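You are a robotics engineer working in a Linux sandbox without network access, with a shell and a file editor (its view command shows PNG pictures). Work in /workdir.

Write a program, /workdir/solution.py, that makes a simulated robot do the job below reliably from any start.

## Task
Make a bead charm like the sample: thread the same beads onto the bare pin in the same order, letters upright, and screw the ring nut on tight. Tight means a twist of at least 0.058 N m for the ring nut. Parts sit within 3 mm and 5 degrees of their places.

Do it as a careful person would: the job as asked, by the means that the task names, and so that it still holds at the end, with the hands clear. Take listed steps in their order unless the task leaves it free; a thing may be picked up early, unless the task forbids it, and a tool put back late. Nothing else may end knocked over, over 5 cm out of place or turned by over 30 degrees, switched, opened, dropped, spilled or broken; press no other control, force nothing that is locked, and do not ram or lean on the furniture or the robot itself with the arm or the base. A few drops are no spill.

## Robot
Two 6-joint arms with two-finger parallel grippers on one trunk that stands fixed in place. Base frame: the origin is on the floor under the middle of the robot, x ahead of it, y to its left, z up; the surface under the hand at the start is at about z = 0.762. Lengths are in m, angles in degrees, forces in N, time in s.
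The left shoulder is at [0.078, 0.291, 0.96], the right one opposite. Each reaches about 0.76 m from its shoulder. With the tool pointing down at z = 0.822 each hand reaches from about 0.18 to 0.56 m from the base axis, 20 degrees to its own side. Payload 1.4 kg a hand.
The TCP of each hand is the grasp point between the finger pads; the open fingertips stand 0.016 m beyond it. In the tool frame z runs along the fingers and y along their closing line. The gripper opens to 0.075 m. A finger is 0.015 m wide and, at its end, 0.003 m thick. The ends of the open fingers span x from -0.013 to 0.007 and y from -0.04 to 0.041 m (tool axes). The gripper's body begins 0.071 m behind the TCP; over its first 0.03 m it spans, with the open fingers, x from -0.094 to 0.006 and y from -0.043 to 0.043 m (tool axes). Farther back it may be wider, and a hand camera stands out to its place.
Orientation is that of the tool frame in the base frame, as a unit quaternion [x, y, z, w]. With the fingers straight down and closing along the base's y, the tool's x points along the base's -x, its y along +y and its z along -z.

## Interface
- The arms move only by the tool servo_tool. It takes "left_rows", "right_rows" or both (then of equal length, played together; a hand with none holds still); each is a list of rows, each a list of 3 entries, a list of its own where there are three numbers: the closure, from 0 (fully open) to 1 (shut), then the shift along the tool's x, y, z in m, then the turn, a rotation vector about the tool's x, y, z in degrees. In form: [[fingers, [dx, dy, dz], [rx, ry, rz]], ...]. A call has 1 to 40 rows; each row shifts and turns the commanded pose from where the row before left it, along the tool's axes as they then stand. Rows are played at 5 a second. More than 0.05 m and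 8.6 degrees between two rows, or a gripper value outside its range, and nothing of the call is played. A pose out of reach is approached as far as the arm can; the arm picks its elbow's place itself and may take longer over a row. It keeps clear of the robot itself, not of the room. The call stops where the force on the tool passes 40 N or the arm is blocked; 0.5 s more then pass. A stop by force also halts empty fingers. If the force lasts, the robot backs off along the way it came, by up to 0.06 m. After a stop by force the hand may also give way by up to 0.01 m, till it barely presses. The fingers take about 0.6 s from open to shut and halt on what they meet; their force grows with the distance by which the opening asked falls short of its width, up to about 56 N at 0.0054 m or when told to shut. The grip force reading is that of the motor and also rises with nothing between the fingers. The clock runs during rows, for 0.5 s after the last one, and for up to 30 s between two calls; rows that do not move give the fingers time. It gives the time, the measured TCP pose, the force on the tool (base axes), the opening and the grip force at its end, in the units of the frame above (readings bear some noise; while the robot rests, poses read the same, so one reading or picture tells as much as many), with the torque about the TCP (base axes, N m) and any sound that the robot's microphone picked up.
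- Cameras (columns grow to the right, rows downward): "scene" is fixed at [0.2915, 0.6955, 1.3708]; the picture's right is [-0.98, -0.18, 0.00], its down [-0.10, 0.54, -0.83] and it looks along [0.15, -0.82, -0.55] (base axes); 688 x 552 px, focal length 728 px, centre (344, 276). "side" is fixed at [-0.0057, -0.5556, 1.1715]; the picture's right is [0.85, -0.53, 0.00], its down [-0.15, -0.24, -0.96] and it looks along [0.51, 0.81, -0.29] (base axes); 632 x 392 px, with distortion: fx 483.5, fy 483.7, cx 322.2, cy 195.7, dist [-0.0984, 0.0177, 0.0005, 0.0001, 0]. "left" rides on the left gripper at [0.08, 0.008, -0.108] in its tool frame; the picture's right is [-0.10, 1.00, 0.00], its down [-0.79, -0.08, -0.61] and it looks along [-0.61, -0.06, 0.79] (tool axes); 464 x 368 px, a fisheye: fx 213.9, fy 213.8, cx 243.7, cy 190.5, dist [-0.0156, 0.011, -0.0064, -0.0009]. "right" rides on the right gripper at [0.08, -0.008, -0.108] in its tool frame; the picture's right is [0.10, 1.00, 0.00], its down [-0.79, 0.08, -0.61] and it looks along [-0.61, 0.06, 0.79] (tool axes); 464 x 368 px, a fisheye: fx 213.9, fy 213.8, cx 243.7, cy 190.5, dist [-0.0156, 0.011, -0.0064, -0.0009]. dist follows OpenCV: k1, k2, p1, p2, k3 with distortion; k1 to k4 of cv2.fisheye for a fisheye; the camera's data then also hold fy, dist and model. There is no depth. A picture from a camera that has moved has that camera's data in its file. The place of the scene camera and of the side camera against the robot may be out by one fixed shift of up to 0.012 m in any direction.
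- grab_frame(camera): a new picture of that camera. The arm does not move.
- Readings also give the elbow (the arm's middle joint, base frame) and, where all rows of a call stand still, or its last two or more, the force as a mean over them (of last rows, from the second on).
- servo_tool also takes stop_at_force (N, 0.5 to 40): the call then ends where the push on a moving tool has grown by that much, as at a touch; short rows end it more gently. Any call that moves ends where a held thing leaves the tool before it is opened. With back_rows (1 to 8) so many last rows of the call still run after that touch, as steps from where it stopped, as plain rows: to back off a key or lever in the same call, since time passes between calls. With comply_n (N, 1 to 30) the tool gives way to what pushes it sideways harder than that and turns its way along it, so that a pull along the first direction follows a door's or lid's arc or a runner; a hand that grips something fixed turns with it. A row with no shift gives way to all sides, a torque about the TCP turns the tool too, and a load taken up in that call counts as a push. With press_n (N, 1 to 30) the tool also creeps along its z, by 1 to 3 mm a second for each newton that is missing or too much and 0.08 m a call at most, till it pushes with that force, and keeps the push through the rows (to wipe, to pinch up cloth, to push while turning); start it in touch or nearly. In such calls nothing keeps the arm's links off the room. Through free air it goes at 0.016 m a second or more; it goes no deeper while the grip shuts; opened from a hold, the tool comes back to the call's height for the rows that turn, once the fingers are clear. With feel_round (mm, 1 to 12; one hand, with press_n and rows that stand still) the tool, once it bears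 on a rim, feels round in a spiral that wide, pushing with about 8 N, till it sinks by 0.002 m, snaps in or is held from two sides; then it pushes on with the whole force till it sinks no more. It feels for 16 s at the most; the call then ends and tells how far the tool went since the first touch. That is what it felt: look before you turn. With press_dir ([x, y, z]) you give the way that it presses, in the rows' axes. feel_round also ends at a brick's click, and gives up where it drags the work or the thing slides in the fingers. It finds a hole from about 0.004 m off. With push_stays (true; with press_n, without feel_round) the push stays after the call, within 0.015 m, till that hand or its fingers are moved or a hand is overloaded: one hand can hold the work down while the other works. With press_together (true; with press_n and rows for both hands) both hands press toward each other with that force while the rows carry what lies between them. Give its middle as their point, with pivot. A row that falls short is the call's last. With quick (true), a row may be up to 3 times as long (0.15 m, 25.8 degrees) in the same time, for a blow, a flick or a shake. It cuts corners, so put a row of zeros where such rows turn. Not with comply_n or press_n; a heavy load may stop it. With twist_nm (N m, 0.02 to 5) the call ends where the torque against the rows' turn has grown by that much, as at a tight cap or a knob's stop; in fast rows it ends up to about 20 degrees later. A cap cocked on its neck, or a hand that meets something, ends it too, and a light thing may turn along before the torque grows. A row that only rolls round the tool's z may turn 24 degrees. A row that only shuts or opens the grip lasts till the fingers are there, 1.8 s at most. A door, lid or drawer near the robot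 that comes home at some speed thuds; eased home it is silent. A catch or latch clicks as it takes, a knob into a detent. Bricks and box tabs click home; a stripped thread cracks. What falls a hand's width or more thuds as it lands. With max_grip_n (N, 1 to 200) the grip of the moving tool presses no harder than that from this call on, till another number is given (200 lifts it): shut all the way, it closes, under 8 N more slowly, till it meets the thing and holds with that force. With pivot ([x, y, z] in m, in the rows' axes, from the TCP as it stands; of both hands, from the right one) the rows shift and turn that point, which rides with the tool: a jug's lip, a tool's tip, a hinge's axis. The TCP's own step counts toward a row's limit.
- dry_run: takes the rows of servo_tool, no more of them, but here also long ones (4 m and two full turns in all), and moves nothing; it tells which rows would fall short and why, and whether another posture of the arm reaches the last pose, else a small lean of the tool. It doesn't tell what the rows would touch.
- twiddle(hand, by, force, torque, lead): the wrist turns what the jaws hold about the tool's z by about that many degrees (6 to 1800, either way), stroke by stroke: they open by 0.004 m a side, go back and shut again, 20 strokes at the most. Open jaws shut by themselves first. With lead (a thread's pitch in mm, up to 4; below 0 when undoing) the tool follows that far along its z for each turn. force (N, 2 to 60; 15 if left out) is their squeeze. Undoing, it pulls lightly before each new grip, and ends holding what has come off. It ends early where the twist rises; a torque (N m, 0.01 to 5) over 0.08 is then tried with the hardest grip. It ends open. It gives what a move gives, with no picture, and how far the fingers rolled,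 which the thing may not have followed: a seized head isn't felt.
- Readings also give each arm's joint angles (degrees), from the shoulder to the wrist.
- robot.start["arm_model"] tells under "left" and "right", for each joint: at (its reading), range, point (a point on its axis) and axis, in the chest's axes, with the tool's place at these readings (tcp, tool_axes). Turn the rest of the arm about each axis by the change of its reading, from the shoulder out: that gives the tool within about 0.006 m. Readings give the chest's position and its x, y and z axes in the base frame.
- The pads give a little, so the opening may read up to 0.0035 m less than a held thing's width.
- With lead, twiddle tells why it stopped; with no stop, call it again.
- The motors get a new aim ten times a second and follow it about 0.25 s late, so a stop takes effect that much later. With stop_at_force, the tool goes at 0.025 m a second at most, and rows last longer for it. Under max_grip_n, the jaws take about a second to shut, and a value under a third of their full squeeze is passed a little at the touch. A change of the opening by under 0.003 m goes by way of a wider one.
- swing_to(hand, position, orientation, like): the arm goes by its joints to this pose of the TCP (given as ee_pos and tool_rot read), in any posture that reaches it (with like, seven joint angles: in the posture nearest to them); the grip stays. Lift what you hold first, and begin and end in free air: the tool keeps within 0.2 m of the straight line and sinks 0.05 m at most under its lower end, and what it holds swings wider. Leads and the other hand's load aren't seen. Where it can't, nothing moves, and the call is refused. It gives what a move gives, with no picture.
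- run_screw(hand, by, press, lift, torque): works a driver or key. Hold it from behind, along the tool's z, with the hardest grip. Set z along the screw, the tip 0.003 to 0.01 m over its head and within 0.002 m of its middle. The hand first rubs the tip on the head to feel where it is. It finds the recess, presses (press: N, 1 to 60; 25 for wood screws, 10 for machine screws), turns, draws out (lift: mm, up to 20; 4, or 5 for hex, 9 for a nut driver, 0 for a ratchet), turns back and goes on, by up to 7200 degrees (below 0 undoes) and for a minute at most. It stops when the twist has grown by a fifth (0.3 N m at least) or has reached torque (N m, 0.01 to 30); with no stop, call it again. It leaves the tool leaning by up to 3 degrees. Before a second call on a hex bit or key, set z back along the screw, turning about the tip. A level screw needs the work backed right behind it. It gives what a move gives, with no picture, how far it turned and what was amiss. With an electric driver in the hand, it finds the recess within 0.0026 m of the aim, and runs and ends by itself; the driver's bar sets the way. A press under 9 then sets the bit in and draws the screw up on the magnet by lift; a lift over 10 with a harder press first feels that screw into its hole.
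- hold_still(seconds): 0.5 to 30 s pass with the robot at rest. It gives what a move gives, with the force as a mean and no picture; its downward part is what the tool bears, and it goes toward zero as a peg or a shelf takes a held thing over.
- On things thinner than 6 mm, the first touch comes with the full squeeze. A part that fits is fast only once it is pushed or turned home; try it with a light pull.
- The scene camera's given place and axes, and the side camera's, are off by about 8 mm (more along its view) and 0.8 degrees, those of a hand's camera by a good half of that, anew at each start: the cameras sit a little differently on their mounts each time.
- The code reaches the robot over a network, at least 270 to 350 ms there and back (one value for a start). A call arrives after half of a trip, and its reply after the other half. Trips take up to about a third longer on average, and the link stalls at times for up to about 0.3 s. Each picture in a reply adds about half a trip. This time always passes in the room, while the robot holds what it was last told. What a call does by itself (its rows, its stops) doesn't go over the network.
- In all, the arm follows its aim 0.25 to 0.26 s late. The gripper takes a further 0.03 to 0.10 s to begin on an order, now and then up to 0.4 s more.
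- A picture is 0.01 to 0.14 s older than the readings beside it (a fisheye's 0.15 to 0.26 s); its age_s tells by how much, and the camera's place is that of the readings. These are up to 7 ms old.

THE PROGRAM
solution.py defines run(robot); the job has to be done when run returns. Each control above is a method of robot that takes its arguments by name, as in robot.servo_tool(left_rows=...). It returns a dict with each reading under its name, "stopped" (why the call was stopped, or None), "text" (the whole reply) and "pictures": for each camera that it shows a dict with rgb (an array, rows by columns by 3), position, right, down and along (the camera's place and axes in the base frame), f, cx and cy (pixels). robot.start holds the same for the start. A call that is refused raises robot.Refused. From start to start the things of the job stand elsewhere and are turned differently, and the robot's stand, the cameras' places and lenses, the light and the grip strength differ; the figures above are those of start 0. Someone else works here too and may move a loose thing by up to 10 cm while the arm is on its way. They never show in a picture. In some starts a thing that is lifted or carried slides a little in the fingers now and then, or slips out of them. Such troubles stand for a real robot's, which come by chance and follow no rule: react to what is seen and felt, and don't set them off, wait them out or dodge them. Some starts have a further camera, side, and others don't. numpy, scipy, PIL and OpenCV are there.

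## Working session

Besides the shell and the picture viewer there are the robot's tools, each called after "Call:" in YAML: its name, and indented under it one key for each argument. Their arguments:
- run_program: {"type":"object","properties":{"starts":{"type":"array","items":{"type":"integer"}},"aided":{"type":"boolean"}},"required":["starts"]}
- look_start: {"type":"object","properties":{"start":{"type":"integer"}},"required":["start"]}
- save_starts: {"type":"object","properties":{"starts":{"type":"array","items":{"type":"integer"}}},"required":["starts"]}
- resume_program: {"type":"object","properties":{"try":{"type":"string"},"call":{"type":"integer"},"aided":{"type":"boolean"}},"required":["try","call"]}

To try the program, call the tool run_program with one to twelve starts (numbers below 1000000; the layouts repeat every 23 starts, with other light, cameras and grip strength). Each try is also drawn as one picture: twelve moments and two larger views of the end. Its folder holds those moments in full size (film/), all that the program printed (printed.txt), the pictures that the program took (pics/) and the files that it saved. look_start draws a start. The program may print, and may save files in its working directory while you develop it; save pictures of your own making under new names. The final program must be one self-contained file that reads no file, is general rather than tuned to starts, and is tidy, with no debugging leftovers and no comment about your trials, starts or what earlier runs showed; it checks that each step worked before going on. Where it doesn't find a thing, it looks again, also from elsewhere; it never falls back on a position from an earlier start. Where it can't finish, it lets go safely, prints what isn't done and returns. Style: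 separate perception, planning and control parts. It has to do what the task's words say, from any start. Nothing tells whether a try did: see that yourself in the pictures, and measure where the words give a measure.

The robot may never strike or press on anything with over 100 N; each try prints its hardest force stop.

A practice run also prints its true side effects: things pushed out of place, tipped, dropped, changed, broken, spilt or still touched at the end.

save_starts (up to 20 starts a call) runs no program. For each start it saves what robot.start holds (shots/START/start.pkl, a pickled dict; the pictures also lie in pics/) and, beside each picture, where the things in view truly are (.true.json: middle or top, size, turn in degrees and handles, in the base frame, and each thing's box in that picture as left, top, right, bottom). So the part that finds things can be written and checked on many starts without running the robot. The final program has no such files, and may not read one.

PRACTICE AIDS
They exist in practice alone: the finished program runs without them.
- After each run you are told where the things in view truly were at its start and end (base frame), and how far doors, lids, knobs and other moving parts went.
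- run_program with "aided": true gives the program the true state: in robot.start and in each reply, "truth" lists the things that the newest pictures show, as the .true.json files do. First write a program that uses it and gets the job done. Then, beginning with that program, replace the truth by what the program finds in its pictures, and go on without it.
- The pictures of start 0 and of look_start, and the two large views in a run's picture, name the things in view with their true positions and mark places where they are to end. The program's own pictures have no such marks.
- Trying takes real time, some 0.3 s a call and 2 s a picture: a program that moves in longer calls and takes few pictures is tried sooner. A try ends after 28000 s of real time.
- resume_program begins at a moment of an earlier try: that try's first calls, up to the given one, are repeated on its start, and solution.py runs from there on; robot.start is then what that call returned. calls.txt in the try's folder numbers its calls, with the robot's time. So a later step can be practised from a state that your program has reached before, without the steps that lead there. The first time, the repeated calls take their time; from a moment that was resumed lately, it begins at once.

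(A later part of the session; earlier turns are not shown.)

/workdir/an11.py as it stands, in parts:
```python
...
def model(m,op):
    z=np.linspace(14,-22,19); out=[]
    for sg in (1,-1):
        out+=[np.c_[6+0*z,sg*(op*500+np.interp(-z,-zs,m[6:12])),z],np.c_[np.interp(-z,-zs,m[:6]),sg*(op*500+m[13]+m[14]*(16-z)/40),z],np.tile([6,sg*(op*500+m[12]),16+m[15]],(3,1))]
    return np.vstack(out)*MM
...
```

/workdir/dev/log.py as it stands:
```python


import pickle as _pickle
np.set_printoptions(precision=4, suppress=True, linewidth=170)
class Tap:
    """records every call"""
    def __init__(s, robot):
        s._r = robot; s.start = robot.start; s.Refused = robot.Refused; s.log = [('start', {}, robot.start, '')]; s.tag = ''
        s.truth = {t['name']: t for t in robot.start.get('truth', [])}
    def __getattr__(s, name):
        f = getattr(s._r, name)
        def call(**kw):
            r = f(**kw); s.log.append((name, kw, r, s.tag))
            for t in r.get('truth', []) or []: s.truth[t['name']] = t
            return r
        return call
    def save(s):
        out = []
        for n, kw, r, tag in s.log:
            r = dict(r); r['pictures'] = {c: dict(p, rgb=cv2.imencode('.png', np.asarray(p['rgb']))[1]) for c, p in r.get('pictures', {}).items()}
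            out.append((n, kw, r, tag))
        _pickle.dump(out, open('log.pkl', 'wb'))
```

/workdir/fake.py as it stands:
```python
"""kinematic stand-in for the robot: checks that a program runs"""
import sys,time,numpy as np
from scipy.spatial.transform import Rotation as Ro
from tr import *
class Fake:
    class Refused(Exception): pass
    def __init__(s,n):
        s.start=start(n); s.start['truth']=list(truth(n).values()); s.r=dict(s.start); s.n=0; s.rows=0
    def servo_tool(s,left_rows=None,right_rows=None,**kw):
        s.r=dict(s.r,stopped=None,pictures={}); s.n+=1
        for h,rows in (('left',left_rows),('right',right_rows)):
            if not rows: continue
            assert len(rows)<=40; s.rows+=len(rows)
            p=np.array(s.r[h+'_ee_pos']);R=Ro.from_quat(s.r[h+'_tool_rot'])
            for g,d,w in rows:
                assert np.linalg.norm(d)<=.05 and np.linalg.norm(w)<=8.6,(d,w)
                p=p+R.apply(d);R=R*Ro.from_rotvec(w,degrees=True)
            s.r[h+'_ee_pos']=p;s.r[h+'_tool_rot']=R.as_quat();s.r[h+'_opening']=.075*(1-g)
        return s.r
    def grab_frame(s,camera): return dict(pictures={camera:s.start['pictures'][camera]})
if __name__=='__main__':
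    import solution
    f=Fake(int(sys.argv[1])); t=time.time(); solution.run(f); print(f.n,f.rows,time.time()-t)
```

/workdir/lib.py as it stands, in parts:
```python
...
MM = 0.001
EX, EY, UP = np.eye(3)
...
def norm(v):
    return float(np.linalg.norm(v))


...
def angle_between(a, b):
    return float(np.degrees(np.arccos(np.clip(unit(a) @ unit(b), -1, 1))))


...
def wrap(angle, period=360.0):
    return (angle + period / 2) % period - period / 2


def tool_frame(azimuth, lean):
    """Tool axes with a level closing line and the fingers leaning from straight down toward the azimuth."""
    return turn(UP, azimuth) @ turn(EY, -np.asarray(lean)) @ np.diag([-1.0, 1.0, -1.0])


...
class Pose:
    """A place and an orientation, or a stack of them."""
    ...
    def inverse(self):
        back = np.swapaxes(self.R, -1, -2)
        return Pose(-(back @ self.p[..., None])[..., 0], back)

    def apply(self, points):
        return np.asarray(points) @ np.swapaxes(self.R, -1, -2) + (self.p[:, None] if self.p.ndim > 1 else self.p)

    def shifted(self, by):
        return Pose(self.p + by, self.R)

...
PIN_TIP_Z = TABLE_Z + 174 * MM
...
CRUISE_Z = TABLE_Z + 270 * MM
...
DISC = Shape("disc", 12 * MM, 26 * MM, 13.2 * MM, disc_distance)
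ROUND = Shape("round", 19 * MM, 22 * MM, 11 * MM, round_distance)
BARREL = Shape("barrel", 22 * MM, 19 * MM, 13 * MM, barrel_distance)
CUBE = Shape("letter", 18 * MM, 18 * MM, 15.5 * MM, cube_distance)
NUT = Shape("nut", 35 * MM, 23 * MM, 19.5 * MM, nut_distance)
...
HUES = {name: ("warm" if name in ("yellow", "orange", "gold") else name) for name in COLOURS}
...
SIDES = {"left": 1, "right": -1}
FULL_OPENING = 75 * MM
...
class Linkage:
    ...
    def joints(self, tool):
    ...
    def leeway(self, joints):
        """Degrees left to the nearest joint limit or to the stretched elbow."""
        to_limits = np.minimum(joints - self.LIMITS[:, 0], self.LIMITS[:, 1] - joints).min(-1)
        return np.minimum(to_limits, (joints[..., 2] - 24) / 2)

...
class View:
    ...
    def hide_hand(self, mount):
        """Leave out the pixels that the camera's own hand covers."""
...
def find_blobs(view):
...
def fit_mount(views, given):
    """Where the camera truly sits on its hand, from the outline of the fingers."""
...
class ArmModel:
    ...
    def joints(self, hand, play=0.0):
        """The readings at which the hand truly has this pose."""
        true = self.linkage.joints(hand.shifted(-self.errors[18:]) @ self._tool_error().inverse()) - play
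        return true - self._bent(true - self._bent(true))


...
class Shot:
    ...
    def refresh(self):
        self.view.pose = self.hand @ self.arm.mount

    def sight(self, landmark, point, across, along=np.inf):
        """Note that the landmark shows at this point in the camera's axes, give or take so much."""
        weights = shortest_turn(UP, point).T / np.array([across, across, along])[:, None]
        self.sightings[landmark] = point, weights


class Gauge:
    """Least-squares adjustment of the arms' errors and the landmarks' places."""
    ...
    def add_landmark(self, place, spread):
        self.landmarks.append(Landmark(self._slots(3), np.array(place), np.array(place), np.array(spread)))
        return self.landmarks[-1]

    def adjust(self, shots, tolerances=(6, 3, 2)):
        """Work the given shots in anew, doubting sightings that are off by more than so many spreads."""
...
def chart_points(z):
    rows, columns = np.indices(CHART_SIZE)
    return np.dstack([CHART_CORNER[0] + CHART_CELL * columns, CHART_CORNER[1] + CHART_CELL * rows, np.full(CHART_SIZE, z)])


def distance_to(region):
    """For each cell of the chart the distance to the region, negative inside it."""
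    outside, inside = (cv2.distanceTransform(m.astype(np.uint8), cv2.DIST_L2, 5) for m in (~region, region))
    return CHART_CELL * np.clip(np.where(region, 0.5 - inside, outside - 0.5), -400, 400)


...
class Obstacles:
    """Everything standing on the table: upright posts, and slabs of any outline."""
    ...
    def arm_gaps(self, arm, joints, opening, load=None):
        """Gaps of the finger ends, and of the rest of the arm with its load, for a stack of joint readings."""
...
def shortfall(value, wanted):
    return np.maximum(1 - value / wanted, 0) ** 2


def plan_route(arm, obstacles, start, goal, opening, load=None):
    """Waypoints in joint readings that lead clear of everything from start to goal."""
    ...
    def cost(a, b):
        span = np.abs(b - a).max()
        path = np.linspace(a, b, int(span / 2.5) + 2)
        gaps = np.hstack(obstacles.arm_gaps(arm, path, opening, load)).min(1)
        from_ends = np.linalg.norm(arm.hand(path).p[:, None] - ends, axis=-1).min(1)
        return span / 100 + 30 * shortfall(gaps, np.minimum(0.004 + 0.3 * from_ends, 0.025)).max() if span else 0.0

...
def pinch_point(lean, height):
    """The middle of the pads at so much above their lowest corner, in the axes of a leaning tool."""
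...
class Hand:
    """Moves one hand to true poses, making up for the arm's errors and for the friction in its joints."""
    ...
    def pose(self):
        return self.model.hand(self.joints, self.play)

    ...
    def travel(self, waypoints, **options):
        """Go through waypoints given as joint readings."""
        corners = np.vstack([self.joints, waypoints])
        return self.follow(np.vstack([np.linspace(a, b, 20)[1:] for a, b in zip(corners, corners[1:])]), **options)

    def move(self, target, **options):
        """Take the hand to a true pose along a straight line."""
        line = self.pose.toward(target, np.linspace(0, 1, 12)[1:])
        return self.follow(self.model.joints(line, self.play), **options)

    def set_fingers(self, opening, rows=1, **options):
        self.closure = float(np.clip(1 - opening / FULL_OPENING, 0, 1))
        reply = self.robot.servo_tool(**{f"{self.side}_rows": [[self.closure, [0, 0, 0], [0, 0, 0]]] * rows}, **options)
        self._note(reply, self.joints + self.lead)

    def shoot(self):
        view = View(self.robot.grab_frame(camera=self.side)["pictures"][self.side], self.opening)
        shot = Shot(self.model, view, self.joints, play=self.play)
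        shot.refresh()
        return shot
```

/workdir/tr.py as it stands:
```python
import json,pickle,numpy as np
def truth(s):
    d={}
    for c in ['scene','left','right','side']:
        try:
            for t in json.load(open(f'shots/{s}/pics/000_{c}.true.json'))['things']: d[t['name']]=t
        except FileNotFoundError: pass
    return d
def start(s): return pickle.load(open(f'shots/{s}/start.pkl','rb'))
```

View /workdir/v/a.png

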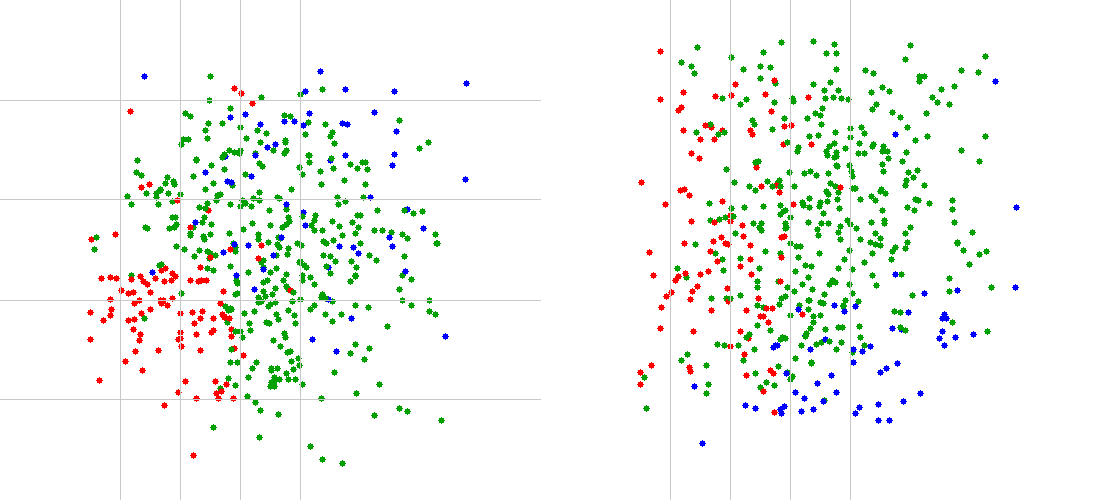

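```bash
cd /workdir && cat > dev/aid.py <<'E'

SURVEY = [(0.30, 0.28, -10, 10, 75), (0.30, 0.10, -20, 14, 30), (0.42, 0.08, -5, 35, 75), (0.38, 0.15, 30, 32, 10),
          (0.46, 0.30, -5, 35, 50), (0.44, 0.28, -65, 35, 75)]
ORDER = ['black disc bead','teal barrel bead','green letter bead','yellow letter bead','orange letter bead','pink letter bead','white disc bead','purple round bead']
SH = dict(disc=DISC, barrel=BARREL, letter=CUBE, round=ROUND, nut=NUT)
CORNER = dict(disc=1.5, barrel=3, letter=3, round=2.5, nut=15.5)
_f = open('notes.txt', 'w')
def say(*a): print(*a, file=_f, flush=True)
def calibrate_truth(g,shots,T):
    marks={}
    for n,t in T.items():
        if n.endswith('bead') or n=='ring nut':
            marks[n]=(g.add_landmark(t['centre'],[.5*MM]*3),HUES[n.split()[0] if n!='ring nut' else 'gold'])
    for gate in (8,4,2,1): associate(g,shots,marks,gate)
    return marks
def associate(g,shots,marks,gate):
    for sh in shots:
        sh.sightings={}
        for n,(m,hue) in marks.items():
            v=sh.view.pose.inverse().apply(m.place); d=norm(v)
            c=[(angle_between(b.ray,v),k) for k,b in enumerate(sh.blobs) if b.hue==hue and .008<b.spread*d<.03]
            if c and min(c)[0]<gate: sh.sight(m,sh.blobs[min(c)[1]].ray*d,1*MM)
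    g.adjust(shots,(gate*4,gate*2))
def park(h): return h.model.joints(Pose(np.array([0.28, 0.32 * SIDES[h.side], CRUISE_Z]), tool_frame(0, 15)))
def survey(robot):
    g = Gauge(); H = {s: Hand(robot, s, g) for s in SIDES}
    for h in H.values():
        p = h.pose
        if p.p[2] < 1.0: h.move(Pose(np.r_[p.p[:2], CRUISE_Z], tool_frame(h.joints[0], 32)))
    for h in H.values(): h.travel([park(h)])
    robot.tag = 'survey'
    for s, h in H.items():
        shots = []
        for x, y, az, lean, op in SURVEY:
            q = h.model.joints(Pose(np.array([x, y * SIDES[s], CRUISE_Z]), tool_frame(az * SIDES[s], lean)))
            h.closure = 1 - op / 75; r = h.travel([q]); shots.append(h.shoot())
        h.closure = 0; h.travel([park(h)])
        h.model.mount = fit_mount([x.view for x in shots], h.model.mount)
        for x in shots: x.view.hide_hand(h.model.mount); x.blobs = find_blobs(x.view); x.refresh()
        g.shots += shots
    marks = calibrate_truth(g, g.shots, robot.truth)
    return g, H, marks
def obstacles(T, skip=()):
    posts = []
    for n, t in T.items():
        c = t['centre']
        if n in skip: continue
        if n == 'sample charm': posts += [(c[0], c[1], 0.05, 0.79), (c[0], c[1], 0.015, 0.975)]
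        elif n == 'charm pin': posts += [(c[0], c[1], 0.034, 0.78), (c[0], c[1], 0.013, 0.787), (c[0], c[1], 0.004, 0.936)]
        elif n.endswith('bead') or n == 'ring nut': posts += [(c[0], c[1], 0.012, t['foot_top_z'][1])]
    P = chart_points(0); b = T['charm pin']['centre']
    return Obstacles(posts, [(distance_to((P[..., 1] > b[1] + 0.31) & (P[..., 0] < b[0] + 0.1)), 0.82), (distance_to(P[..., 0] < 0.175), 0.845)])
def settle(h, target, tol=0.3*MM, n=6):
    es = []
    for k in range(n):
        e = norm(h.pose.p - target.p); es.append(round(e * 1e3, 2))
        if e < tol: break
        h.move(target)
    return es
def plan(H, T, n):
    t = T[n]; shape = SH[n.split()[1]]; c = np.array(t['centre']); ob = obstacles(T, [n]); ob2 = obstacles(T, [n, 'charm pin'] + ORDER); best = None
    azs = np.arange(-130, 131, 10.) if shape in (DISC, ROUND, BARREL) else wrap(t['yaw'] + np.arange(4) * 90.) if shape is CUBE else wrap(t['yaw'] + np.arange(2) * 180.)
    op = (4 * MM + 16 * MM if shape is NUT else shape.width + 14 * MM); tip = np.r_[T['charm pin']['centre'][:2], PIN_TIP_Z]
    for s, h in H.items():
        for lean in range(25, 56, 5):
            pinch = pinch_point(lean, (23.7 * MM if shape is NUT else shape.height / 2) - CORNER[shape.name] * MM)
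            cc = c + (6.2 * MM * UP if shape is NUT else 0)
            R = tool_frame(azs, lean); cost = ((lean - 35) / 10) ** 2 + np.zeros(len(azs))
            for up in (0, 0.02, 0.06):
                q = h.model.joints(Pose(cc + up * UP - R @ pinch, R)); ends, rest = ob.arm_gaps(h.model, q, op)
                cost += 10 * shortfall(ends.min(1), 0.005) + 10 * shortfall(rest.min(1), 0.012) + 10 * shortfall(h.linkage.leeway(q), 5) + ((azs - q[:, 0]) / 80) ** 2
            a2 = np.arange(-120, 121, 10.); R2 = tool_frame(a2, lean)
            q = h.model.joints(Pose(tip + (shape.height / 2 + 0.01) * UP - R2 @ pinch, R2))
            c2 = 20 * shortfall(h.linkage.leeway(q), 12) + 20 * shortfall(np.hstack(ob2.arm_gaps(h.model, q, op)).min(1), 0.03) + ((a2 - q[:, 0]) / 40) ** 2
            k, k2 = np.argmin(cost), np.argmin(c2)
            if best is None or cost[k] + c2[k2] < best[0]: best = cost[k] + c2[k2], h, azs[k], lean, a2[k2], pinch, op, cc
    return best
def tr(robot, n): t = robot.truth[n]; return np.array(t['centre']) * 1e3, t['yaw'], t['tilt']
def pick(robot, g, H, marks, n, grip=25):
    T = dict(robot.truth); cost, h, az, lean, az2, pinch, op, c = plan(H, T, n); shape = SH[n.split()[1]]
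    say('==', n, h.side, 'cost %.1f' % cost, az, lean, az2)
    for o in H.values():
        if o is not h and np.abs(o.joints - park(o)).max() > 5: o.travel(plan_route(o.model, obstacles(T), o.joints, park(o), 0.05))
    R = tool_frame(az, lean); G = Pose(c - R @ pinch, R); h.closure = 1 - op / FULL_OPENING
    robot.tag = 'look ' + n
    h.travel(plan_route(h.model, obstacles(T), h.joints, h.model.joints(G.shifted(0.045 * UP)), op))
    sh = h.shoot(); sh.view.hide_hand(h.model.mount); sh.blobs = find_blobs(sh.view); g.shots.append(sh)
    if norm(np.array(robot.truth[n]['centre']) - T[n]['centre']) > 0.003:
        say('moved'); marks.pop(n, None); return pick(robot, g, H, marks, n, grip)
    for gate in (3, 1.5): associate(g, [sh], marks, gate)
    h.play = sh.play; marks.pop(n, None)
    robot.tag = 'near ' + n; h.move(G.shifted(0.02 * UP)); say('settle', settle(h, G.shifted(0.02 * UP), 0.6 * MM)); h.shoot()
    robot.tag = 'down ' + n; r = h.move(G, speed=0.2); say('down', r, (h.pose.p - G.p) * 1e3, settle(h, G, 0.6 * MM)); h.shoot()
    robot.tag = 'grip ' + n; h.set_fingers(0, rows=6, max_grip_n=grip); h.shoot(); say('grip', h.opening, h.reply[h.side + '_grasp_force'], tr(robot, n), (h.pose.p - G.p) * 1e3)
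    held = h.pose.inverse().apply(np.array(robot.truth[n]['centre']))
    robot.tag = 'lift ' + n; r = h.move(G.shifted(0.05 * UP), speed=0.5); h.shoot(); say('lift', r, h.opening, tr(robot, n), h.pose.apply(held) * 1e3)
    return h, lean, az2, held, op, shape
def thread(robot, H, n, h, lean, az2, held, op, shape):
    T = dict(robot.truth); tip = np.r_[T['charm pin']['centre'][:2], PIN_TIP_Z]; R = tool_frame(az2, lean)
    want = tip + (shape.height / 2 + 0.008) * UP; A = Pose(want - R @ held, R)
    robot.tag = 'over ' + n
    r = h.travel(plan_route(h.model, obstacles(T, [n]), h.joints, h.model.joints(A.shifted(0.015 * UP)), shape.width, np.r_[held, shape.radius])); h.shoot(); say('over', r, h.opening)
    h.move(A)
    for k in range(4):
        es = settle(h, A); h.shoot(); e = want - robot.truth[n]['centre']; say('align', es, e * 1e3, tr(robot, n))
        if norm(e) < 0.9 * MM: break
        A = A.shifted(e)
    robot.tag = 'insert ' + n
    for dz in (6, 10, 14, 19):
        r = h.move(A.shifted(-dz * MM * UP), speed=0.1, stop_at_force=12); h.shoot()
        say('ins', dz, r, (h.pose.p - A.p) * 1e3, tr(robot, n), h.reply[h.side + '_contact_force'])
        if r: break
    return A
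def release(robot, n, h, op):
    robot.tag = 'release ' + n
    h.set_fingers(op, rows=4); h.shoot(); say('released', tr(robot, n), [l for l in h.reply['text'].split('\n') if 'sound' in l or 'heard' in l])
    h.move(h.pose.shifted(0.04 * UP)); h.shoot(); say('after', tr(robot, n), robot.truth['charm pin'])
def run(robot):
    robot = Tap(robot)
    try: go(robot)
    finally: robot.save()
E
cat > dev/e5.py <<'E'
def go(robot):
    g, H, marks = survey(robot)
    for n in ORDER:
        h, lean, az2, held, op, shape = pick(robot, g, H, marks, n)
        thread(robot, H, n, h, lean, az2, held, op, shape)
        release(robot, n, h, op)
    n = 'ring nut'
    h, lean, az2, held, op, shape = pick(robot, g, H, marks, n)
    thread(robot, H, n, h, lean, az2, held, op, shape)
E
cat > mk.sh <<'E'
cd /workdir; cat src/*.py > lib.py; F=""; for n in "$@"; do F="$F dev/$n.py"; done; cat lib.py dev/log.py $F > solution.py
E
sh mk.sh aid e5 && python3 fake.py 0 2>&1 | tail -5; head -20 notes.txt; rm -f log.pkl notes.txt
```

```text
459 1225 14.700067520141602
== black disc bead left cost 0.0 -40.0 35 -20.0
settle [8.83, 8.6, 8.83, 8.6, 8.83, 8.6]
down None [-3.8808  0.5402 -7.9883] [8.9, 8.65, 8.9, 8.65, 8.9, 8.65]
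grip 0.0 0.0 (array([441., -86., 768.]), 158.0, 0) [-3.8808  0.5402 -7.9883]
lift None 0.0 (array([441., -86., 768.]), 158.0, 0) [448.1378 -86.1317 834.3186]
over None 0.0
align [8.18, 8.01, 8.18, 8.01, 8.18, 8.01] [ 19. 141. 182.] (array([441., -86., 768.]), 158.0, 0)
align [238.45, 2.93, 2.53, 2.93, 2.53, 2.93] [ 19. 141. 182.] (array([441., -86., 768.]), 158.0, 0)
align [229.06, 147.35, 145.07, 148.16, 145.07, 148.16] [ 19. 141. 182.] (array([441., -86., 768.]), 158.0, 0)
align [355.97, 343.42, 340.89, 343.42, 340.89, 343.42] [ 19. 141. 182.] (array([441., -86., 768.]), 158.0, 0)
ins 6 None [-197.2265 -162.0906 -490.9749] (array([441., -86., 768.]), 158.0, 0) [1.0, 1.0, 0.7]
ins 10 None [-188.8372 -154.5657 -494.3438] (array([441., -86., 768.]), 158.0, 0) [1.0, 1.0, 0.7]
ins 14 None [-195.9955 -161.0755 -491.7863] (array([441., -86., 768.]), 158.0, 0) [1.0, 1.0, 0.7]
ins 19 None [-187.4478 -153.4323 -495.292 ] (array([441., -86., 768.]), 158.0, 0) [1.0, 1.0, 0.7]
released (array([441., -86., 768.]), 158.0, 0) []
after (array([441., -86., 768.]), 158.0, 0) {'name': 'charm pin', 'centre': [0.46, 0.055, 0.855], 'size': [0.018, 0.021, 0.162], 'yaw': -90.0, 'tilt': 0, 'foot_top_z': [0.774, 0.936], 'box': [360, 203, 371, 290]}
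== teal barrel bead left cost 0.0 -10.0 35 -20.0
settle [6.42, 6.29, 6.42, 6.29, 6.42, 6.29]
down None [-3.275  1.1   -5.285] [6.31, 6.18, 6.31, 6.18, 6.31, 6.18]
grip 0.0 0.0 (array([426., 196., 779.]), 16.0, 0) [-3.275  1.1   -5.285]
```

Call:
run_program:
  starts: [0]
  aided: true

```text
start 0: the program ran to its end; ended at 671 s after 577 calls; force stops 1, the hardest at 40 N; side effects: charm ring is still touched; picture: runs/008_start0/film.png
truly, at the start (base frame, m): black disc bead middle [0.441, -0.086, 0.768], turned 158.0 degrees; teal barrel bead middle [0.426, 0.196, 0.779], turned 16.0 degrees; green letter bead middle [0.432, -0.027, 0.771], turned -45.0 degrees; yellow letter bead middle [0.352, 0.063, 0.771], turned 57.0 degrees; orange letter bead middle [0.64, 0.189, 0.771], turned -10.0 degrees; pink letter bead middle [0.53, 0.083, 0.771], turned -170.0 degrees; white disc bead middle [0.391, 0.107, 0.768], turned 108.0 degrees; purple round bead middle [0.576, 0.02, 0.771], turned 86.0 degrees; ring nut middle [0.51, 0.013, 0.779], turned 27.0 degrees; yellow disc bead middle [0.328, 0.185, 0.774], turned -91.0 degrees; red round bead middle [0.384, 0.24, 0.777], turned -92.0 degrees; charm pin middle [0.46, 0.055, 0.855], turned -90.0 degrees; bead board middle [0.411, 0.239, 0.765], turned -91.0 degrees; white letter bead middle [0.439, 0.294, 0.777], turned -83.0 degrees; blue barrel bead middle [0.494, 0.238, 0.779], turned -100.0 degrees; sample charm middle [0.593, -0.102, 0.866], turned -101.0 degrees
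truly, at the end (base frame, m): black disc bead middle [0.461, 0.055, 0.796], turned 158.0 degrees; teal barrel bead middle [0.461, 0.055, 0.813], turned -35.0 degrees; green letter bead middle [0.462, 0.055, 0.833], turned -28.0 degrees; yellow letter bead middle [0.462, 0.054, 0.851], turned 61.0 degrees; orange letter bead middle [0.565, -0.006, 0.771], turned 150.0 degrees; pink letter bead middle [0.463, 0.054, 0.869], turned -119.0 degrees; white disc bead middle [0.578, 0.043, 0.768], turned -117.0 degrees; purple round bead middle [0.464, 0.053, 0.887], turned 82.0 degrees; ring nut middle [0.465, 0.052, 0.949], turned -30.0 degrees; charm pin middle [0.463, 0.054, 0.855], turned -90.0 degrees; sample charm middle [0.593, -0.102, 0.866], turned -101.0 degrees; blue barrel bead middle [0.494, 0.238, 0.779], turned -100.0 degrees; yellow disc bead middle [0.328, 0.185, 0.774], turned -91.0 degrees; red round bead middle [0.384, 0.239, 0.777], turned -92.0 degrees; bead board middle [0.411, 0.239, 0.765], turned -91.0 degrees; white letter bead middle [0.44, 0.294, 0.777], turned -83.0 degrees
```

```bash
cd /workdir && sed -e 's/array//g' -e 's/  */ /g' -e 's/\(\.[0-9]\)[0-9]*/\1/g' runs/008_start0/notes.txt | grep -v "^over" | cut -c1-150 | head -120
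```

```text
== black disc bead right cost 0.0 30.0 35 40.0
moved
== black disc bead right cost 0.0 40.0 35 40.0
settle [2.9, 2.0, 1.2, 0.7, 0.9, 0.3]
down None [-3.1 -2.1 -2.0 ] [4.3, 2.0, 1.3, 1.3, 0.7, 1.6]
grip 0.0 22.6 (([343., -82., 768.]), 158.0, 1) [-0.5 -0.6 -0.4]
lift None 0.0 (([344., -82., 818.]), 158.0, 1) [344.6 -81.6 819.1]
align [0.7, 0.9, 3.7, 3.5, 1.2, 0.6] [0. 0. 0.] (([460., 55., 950.]), 157.0, 0)
ins 6 None [-0.2 0.4 -4.3] (([460., 55., 945.]), 157.0, 0) [2.8, 2.1, 1.3]
ins 10 None [ 0.6 -1.1 -13.0] (([459., 55., 935.]), 157.0, 1) [7.3, 6.7, 2.5]
ins 14 None [ -0.8 0.0 -17.5] (([459., 55., 932.]), 157.0, 1) [2.0, 0.9, 0.0]
ins 19 None [ 1.6 1.1 -18.3] (([460., 55., 928.]), 157.0, 0) [3.8, 3.7, 2.4]
released (([460., 55., 796.]), 157.0, 0) ['heard: thud']
after (([460., 55., 796.]), 157.0, 0) {'name': 'charm pin', 'centre': [0.4, 0.0, 0.8], 'size': [0.0, 0.0, 0.1], 'yaw': -90.0, 'tilt': 0, 'foot_top_z':
== teal barrel bead right cost 0.0 50.0 35 40.0
settle [3.8, 13.2, 10.4, 6.5, 4.7, 1.6]
down None [-0.4 1.4 3.9] [4.2, 2.7, 1.1, 1.0, 1.7, 1.8]
grip 0.0 21.1 (([424., 195., 779.]), 14.0, 1) [-2.3 -2.1 -1.1]
lift None 0.0 (([424., 194., 824.]), 14.0, 2) [423.8 193.9 824.3 ]
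align [4.2, 1.5, 1.4, 4.5, 4.9, 3.5] [2. 1. 3.] (([458., 54., 952.]), 4.0, 1)
align [7.7, 2.2, 2.7, 4.5, 2.2, 3.7] [ -2. -3. -10.] (([462., 58., 965.]), 4.0, 0)
align [16.5, 3.6, 3.1, 1.5, 2.5, 2.6] [0. 1. 3.] (([460., 54., 952.]), 4.0, 0)
align [1.7, 1.2, 2.9, 0.9, 1.8, 3.8] [2. 2. 6.] (([458., 53., 949.]), 4.0, 4)
ins 6 stopped in row 3 (right hand): the force on the tool changed by as much as was asked; the commanded pose now lies on the row's line, as far alon
released (([460., 55., 813.]), -35.0, 0) ['heard: thud']
after (([460., 55., 813.]), -35.0, 0) {'name': 'charm pin', 'centre': [0.4, 0.0, 0.8], 'size': [0.0, 0.0, 0.1], 'yaw': -90.0, 'tilt': 0, 'foot_top_z':
== green letter bead left cost 0.0 -45.0 35 -30.0
settle [1.2, 0.9, 0.7, 3.2, 2.4, 2.0]
down None [ 0.5 -0.9 0.3] [1.1, 1.4, 1.4, 1.3, 2.0, 0.8]
grip 0.0 22.3 (([430., -29., 771.]), -45.0, 0) [-0.3 -0.1 0.3 ]
lift None 0.0 (([431., -29., 820.]), -45.0, 0) [431.3 -28.5 819.8]
align [5.4, 2.3, 3.4, 2.5, 0.7, 1.4] [ 0. 0. -2.] (([460., 55., 955.]), -30.0, 0)
align [2.9, 2.1, 2.3, 1.0, 1.6, 1.3] [-2. 2. -3.] (([462., 53., 956.]), -30.0, 1)
align [8.9, 3.0, 0.6, 0.1] [ 3. -2. 4.] (([457., 57., 949.]), -30.0, 0)
align [5.4, 3.5, 0.8, 2.0, 2.6, 3.6] [0. 0. 2.] (([460., 55., 951.]), -30.0, 0)
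ins 6 None [ 1.1 -0.2 -3.2] (([461., 55., 952.]), -30.0, 0) [2.3, -2.2, 0.7]
ins 10 None [-0.5 0.8 -9.9] (([460., 56., 945.]), -30.0, 0) [2.6, -1.7, 2.1]
ins 14 None [ -1.4 0.0 -14.7] (([459., 56., 941.]), -30.0, 0) [0.7, -0.1, 1.7]
ins 19 None [ -1.0 1.7 -20.4] (([459., 56., 935.]), -30.0, 0) [-0.2, 0.1, 0.0]
released (([460., 55., 833.]), -28.0, 0) ['heard: thud']
after (([460., 55., 833.]), -28.0, 0) {'name': 'charm pin', 'centre': [0.4, 0.0, 0.8], 'size': [0.0, 0.0, 0.1], 'yaw': -90.0, 'tilt': 0, 'foot_top_z':
== yellow letter bead left cost 0.0 -33.0 35 -30.0
settle [3.9, 5.2, 3.0, 2.3, 4.7, 2.9]
down None [-2.4 1.5 -0.3] [2.9, 1.1, 2.4, 1.7, 1.6, 2.6]
grip 0.0 21.4 (([352., 62., 771.]), 57.0, 0) [-0.8 0.1 -0.3 ]
lift None 0.0 (([352., 62., 820.]), 57.0, 0) [352.5 62.0 819.2]
align [2.9, 7.1, 2.7, 2.9, 2.6, 2.5] [ 0. 1. -4.] (([460., 54., 957.]), 60.0, 0)
align [6.2, 1.6, 1.5, 1.2, 0.7, 0.8] [1. 0. 3.] (([459., 55., 950.]), 60.0, 0)
align [4.2, 0.9, 1.0, 1.0, 0.7, 1.0] [ 0. 0. -2.] (([460., 55., 955.]), 60.0, 0)
align [2.8, 3.1, 4.0, 4.5, 1.5, 0.8] [0. 0. 0.] (([460., 55., 953.]), 60.0, 0)
ins 6 None [ 1.3 -0.5 -2.5] (([462., 55., 950.]), 60.0, 1) [1.0, -0.5, 2.2]
ins 10 None [ 0.1 0.5 -10.2] (([460., 56., 942.]), 60.0, 0) [0.9, 0.1, 1.8]
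ins 14 None [ -0.7 -0.0 -16.7] (([459., 55., 935.]), 60.0, 0) [1.7, -1.6, 2.3]
ins 19 None [ 0.4 0.0 -19.4] (([460., 55., 933.]), 60.0, 0) [-0.2, -0.4, 1.2]
released (([460., 55., 851.]), 60.0, 0) []
after (([460., 55., 851.]), 60.0, 0) {'name': 'charm pin', 'centre': [0.4, 0.0, 0.8], 'size': [0.0, 0.0, 0.1], 'yaw': -90.0, 'tilt': 0, 'foot_top_z': 
== orange letter bead left cost 0.0 -10.0 35 -30.0
settle [2.6, 2.0, 1.3, 2.9, 2.0, 0.9]
down None [ 0.8 -0.7 6.8] [6.9, 5.0, 1.8, 2.2, 2.6, 1.0]
grip 0.0 22.2 (([641., 191., 771.]), -10.0, 0) [-2.7 0.8 -1.5]
lift None 0.0 (([643., 191., 821.]), -10.0, 0) [644.2 191.0 820.4]
align [7.6, 2.3, 3.5, 1.1, 1.2, 1.0] [0. 4. 6.] (([460., 51., 947.]), -30.0, 2)
align [7.4, 1.6, 3.7, 3.2, 0.4, 1.3] [ 0. 0. -1.] (([460., 55., 954.]), -30.0, 2)
align [1.2, 0.9, 1.6, 1.5, 1.4, 2.5] [ 0. 1. -1.] (([460., 54., 954.]), -30.0, 2)
align [1.7, 3.8, 1.8, 0.5, 1.2, 1.1] [ 2. -1. 5.] (([458., 56., 948.]), -30.0, 3)
ins 6 None [-1.5 1.1 -6.5 ] (([460., 55., 951.]), -30.0, 2) [-4.1, 1.7, -0.7]
ins 10 None [ -0.1 0.4 -11.5] (([461., 54., 946.]), -30.0, 3) [-2.7, 0.4, 0.4]
ins 14 None [ 1.8 -0.8 -11.6] (([463., 53., 946.]), -30.0, 2) [-0.6, 0.3, -0.8]
ins 19 None [ 5.7 -3.2 -12.7] (([468., 50., 945.]), -30.0, 1) [3.9, -2.5, 3.9]
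released (([565., -6., 771.]), 150.0, 90) ['heard: thud']
after (([565., -6., 771.]), 150.0, 90) {'name': 'charm pin', 'centre': [0.4, 0.0, 0.8], 'size': [0.0, 0.0, 0.1], 'yaw': -90.0, 'tilt': 0, 'foot_top_z'
== pink letter bead left cost 1.8 -80.0 35 -30.0
settle [10.9, 10.2, 1.2, 1.1, 1.1, 0.8]
down None [-0.5 -1.0 2.8] [3.0, 0.8, 0.5]
grip 0.0 22.0 (([530., 83., 771.]), -170.0, 1) [ 1.2 -0.2 -1.3 ]
lift None 0.0 (([531., 82., 820.]), -170.0, 1) [531.6 82.7 820.8]
align [2.3, 2.5, 1.1, 2.4, 2.4, 3.8] [ 1. -1. 5.] (([459., 56., 948.]), -120.0, 0)
align [9.3, 1.7, 1.6, 1.5, 1.4, 2.0] [-2. 2. -5.] (([462., 53., 958.]), -120.0, 0)
align [7.2, 2.6, 2.6, 4.6, 2.0, 0.7] [1. 0. 0.] (([459., 55., 953.]), -120.0, 0)
align [1.5, 3.5, 1.7, 2.0, 1.4, 0.3] [0. 0. 1.] (([460., 55., 952.]), -120.0, 0)
ins 6 None [ 0.2 -0.1 -3.5] (([460., 54., 949.]), -120.0, 0) [0.2, -0.2, 0.8]
ins 10 None [ 0.0 0.0 -9.5] (([460., 55., 943.]), -120.0, 0) [1.0, -0.6, 1.7]
ins 14 None [ 0.1 0.0 -13.5] (([460., 55., 939.]), -120.0, 0) [0.8, -0.4, 1.7]
ins 19 None [ 0.1 0.0 -20.7] (([460., 55., 932.]), -120.0, 0) [-3.5, 1.0, 1.5]
released (([460., 55., 869.]), -120.0, 0) []
after (([460., 55., 869.]), -120.0, 0) {'name': 'charm pin', 'centre': [0.4, 0.0, 0.8], 'size': [0.0, 0.0, 0.1], 'yaw': -90.0, 'tilt': 0, 'foot_top_z'
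== white disc bead left cost 0.0 -30.0 35 -30.0
settle [1.0, 0.9, 0.8, 1.1, 1.5, 1.7]
down None [-1.7 0.1 0.4 ] [1.8, 1.7, 1.7, 1.2, 1.5, 1.2]
grip 0.0 0.6 (([390., 106., 768.]), 110.0, 0) [ 0.1 -1.2 0.6]
lift None 0.0 (([392., 105., 822.]), 110.0, 0) [392.3 105.6 820.3]
align [1.6, 2.2, 0.8, 1.0, 1.4, 1.2] [-1. 1. -2.] (([461., 54., 952.]), 110.0, 0)
align [3.0, 1.6, 0.8, 1.7, 3.1, 2.1] [3. 1. 2.] (([457., 54., 948.]), 110.0, 1)
align [6.7, 3.6, 2.1, 1.9, 1.4, 0.8] [-4. 1. -6.] (([464., 54., 956.]), 110.0, 1)
align [12.7, 1.1, 1.6, 0.5, 2.4, 1.9] [ 4. -4. 6.] (([456., 59., 944.]), 111.0, 1)
ins 6 None [ 1.9 -0.5 -2.3] (([464., 53., 949.]), 111.0, 0) [-3.6, 3.6, -1.3]
ins 10 None [ 0.2 0.3 -8.3] (([463., 54., 943.]), 111.0, 0) [-0.1, 0.4, 0.7]
ins 14 None [ 0.9 -0.4 -9.8 ] (([464., 54., 942.]), 111.0, 0) [-0.6, 0.1, 2.3]
ins 19 None [ 8.0 -4.8 -10.2] (([471., 49., 942.]), 111.0, 3) [-2.9, 2.4, 3.8]
released (([575., 43., 768.]), -118.0, 0) ['heard: thud, thud']
after (([575., 43., 768.]), -118.0, 0) {'name': 'charm pin', 'centre': [0.4, 0.0, 0.8], 'size': [0.0, 0.0, 0.1], 'yaw': -90.0, 'tilt': 0, 'foot_top_z'
== purple round bead right cost 5.4 60.0 35 40.0
settle [4.6, 5.8, 1.1, 1.3, 8.2, 4.3]
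down None [-1.3 -0.8 -1.7 ] [2.3, 0.8, 1.4, 1.3, 3.5, 3.9]
grip 0.0 21.0 (([581., 17., 772.]), 91.0, 3) [2.1 0.9 0.0 ]
lift None 0.0 (([578., 15., 814.]), 91.0, 4) [578.4 14.7 814.9 ]
align [4.5, 3.2, 2.4, 5.3, 0.2] [1. 1. 2.5] (([459., 54., 951.]), 72.0, 3)
align [2.8, 3.4, 1.8, 2.1, 2.6, 0.9] [ 0. -1. 1.5] (([460., 56., 952.]), 72.0, 4)
align [2.7, 4.5, 2.2, 2.7, 0.6, 1.3] [ 1. 0. -1.5] (([459., 55., 955.]), 72.0, 4)
align [2.1, 2.3, 4.7, 3.2, 1.2, 1.8] [-1. -3. 0.5] (([461., 58., 953.]), 72.0, 4)
ins 6 None [ 0.3 1.8 -7.7] (([458., 55., 946.]), 72.0, 4) [4.3, 4.0, 1.5]
ins 10 None [ 1.1 1.9 -8.0] (([459., 55., 946.]), 72.0, 3) [4.5, 4.8, 3.5]
ins 14 None [ 2.2 1.3 -8.2] (([460., 55., 946.]), 72.0, 3) [3.3, 4.1, 3.2]
ins 19 None [ 4.9 3.0 -9.4] (([464., 56., 946.]), 72.0, 4) [0.7, 0.3, 3.6]
released (([458., 59., 940.]), 75.0, 31) []
after (([458., 59., 940.]), 75.0, 31) {'name': 'charm pin', 'centre': [0.4, 0.0, 0.8], 'size': [0.0, 0.0, 0.1], 'yaw': -90.0, 'tilt': 0, 'foot_top_z':
== ring nut left cost 49.4 20.0 25 -30.0
settle [5.4, 5.6, 3.3, 2.5, 2.1, 1.8]
down None [ 2.8 -1.3 9.0 ] [9.6, 4.1, 1.9, 3.5, 7.7, 2.0]
grip 0.0 24.0 (([511., 12., 780.]), 20.0, 1) [0.3 0.3 1.2]
```

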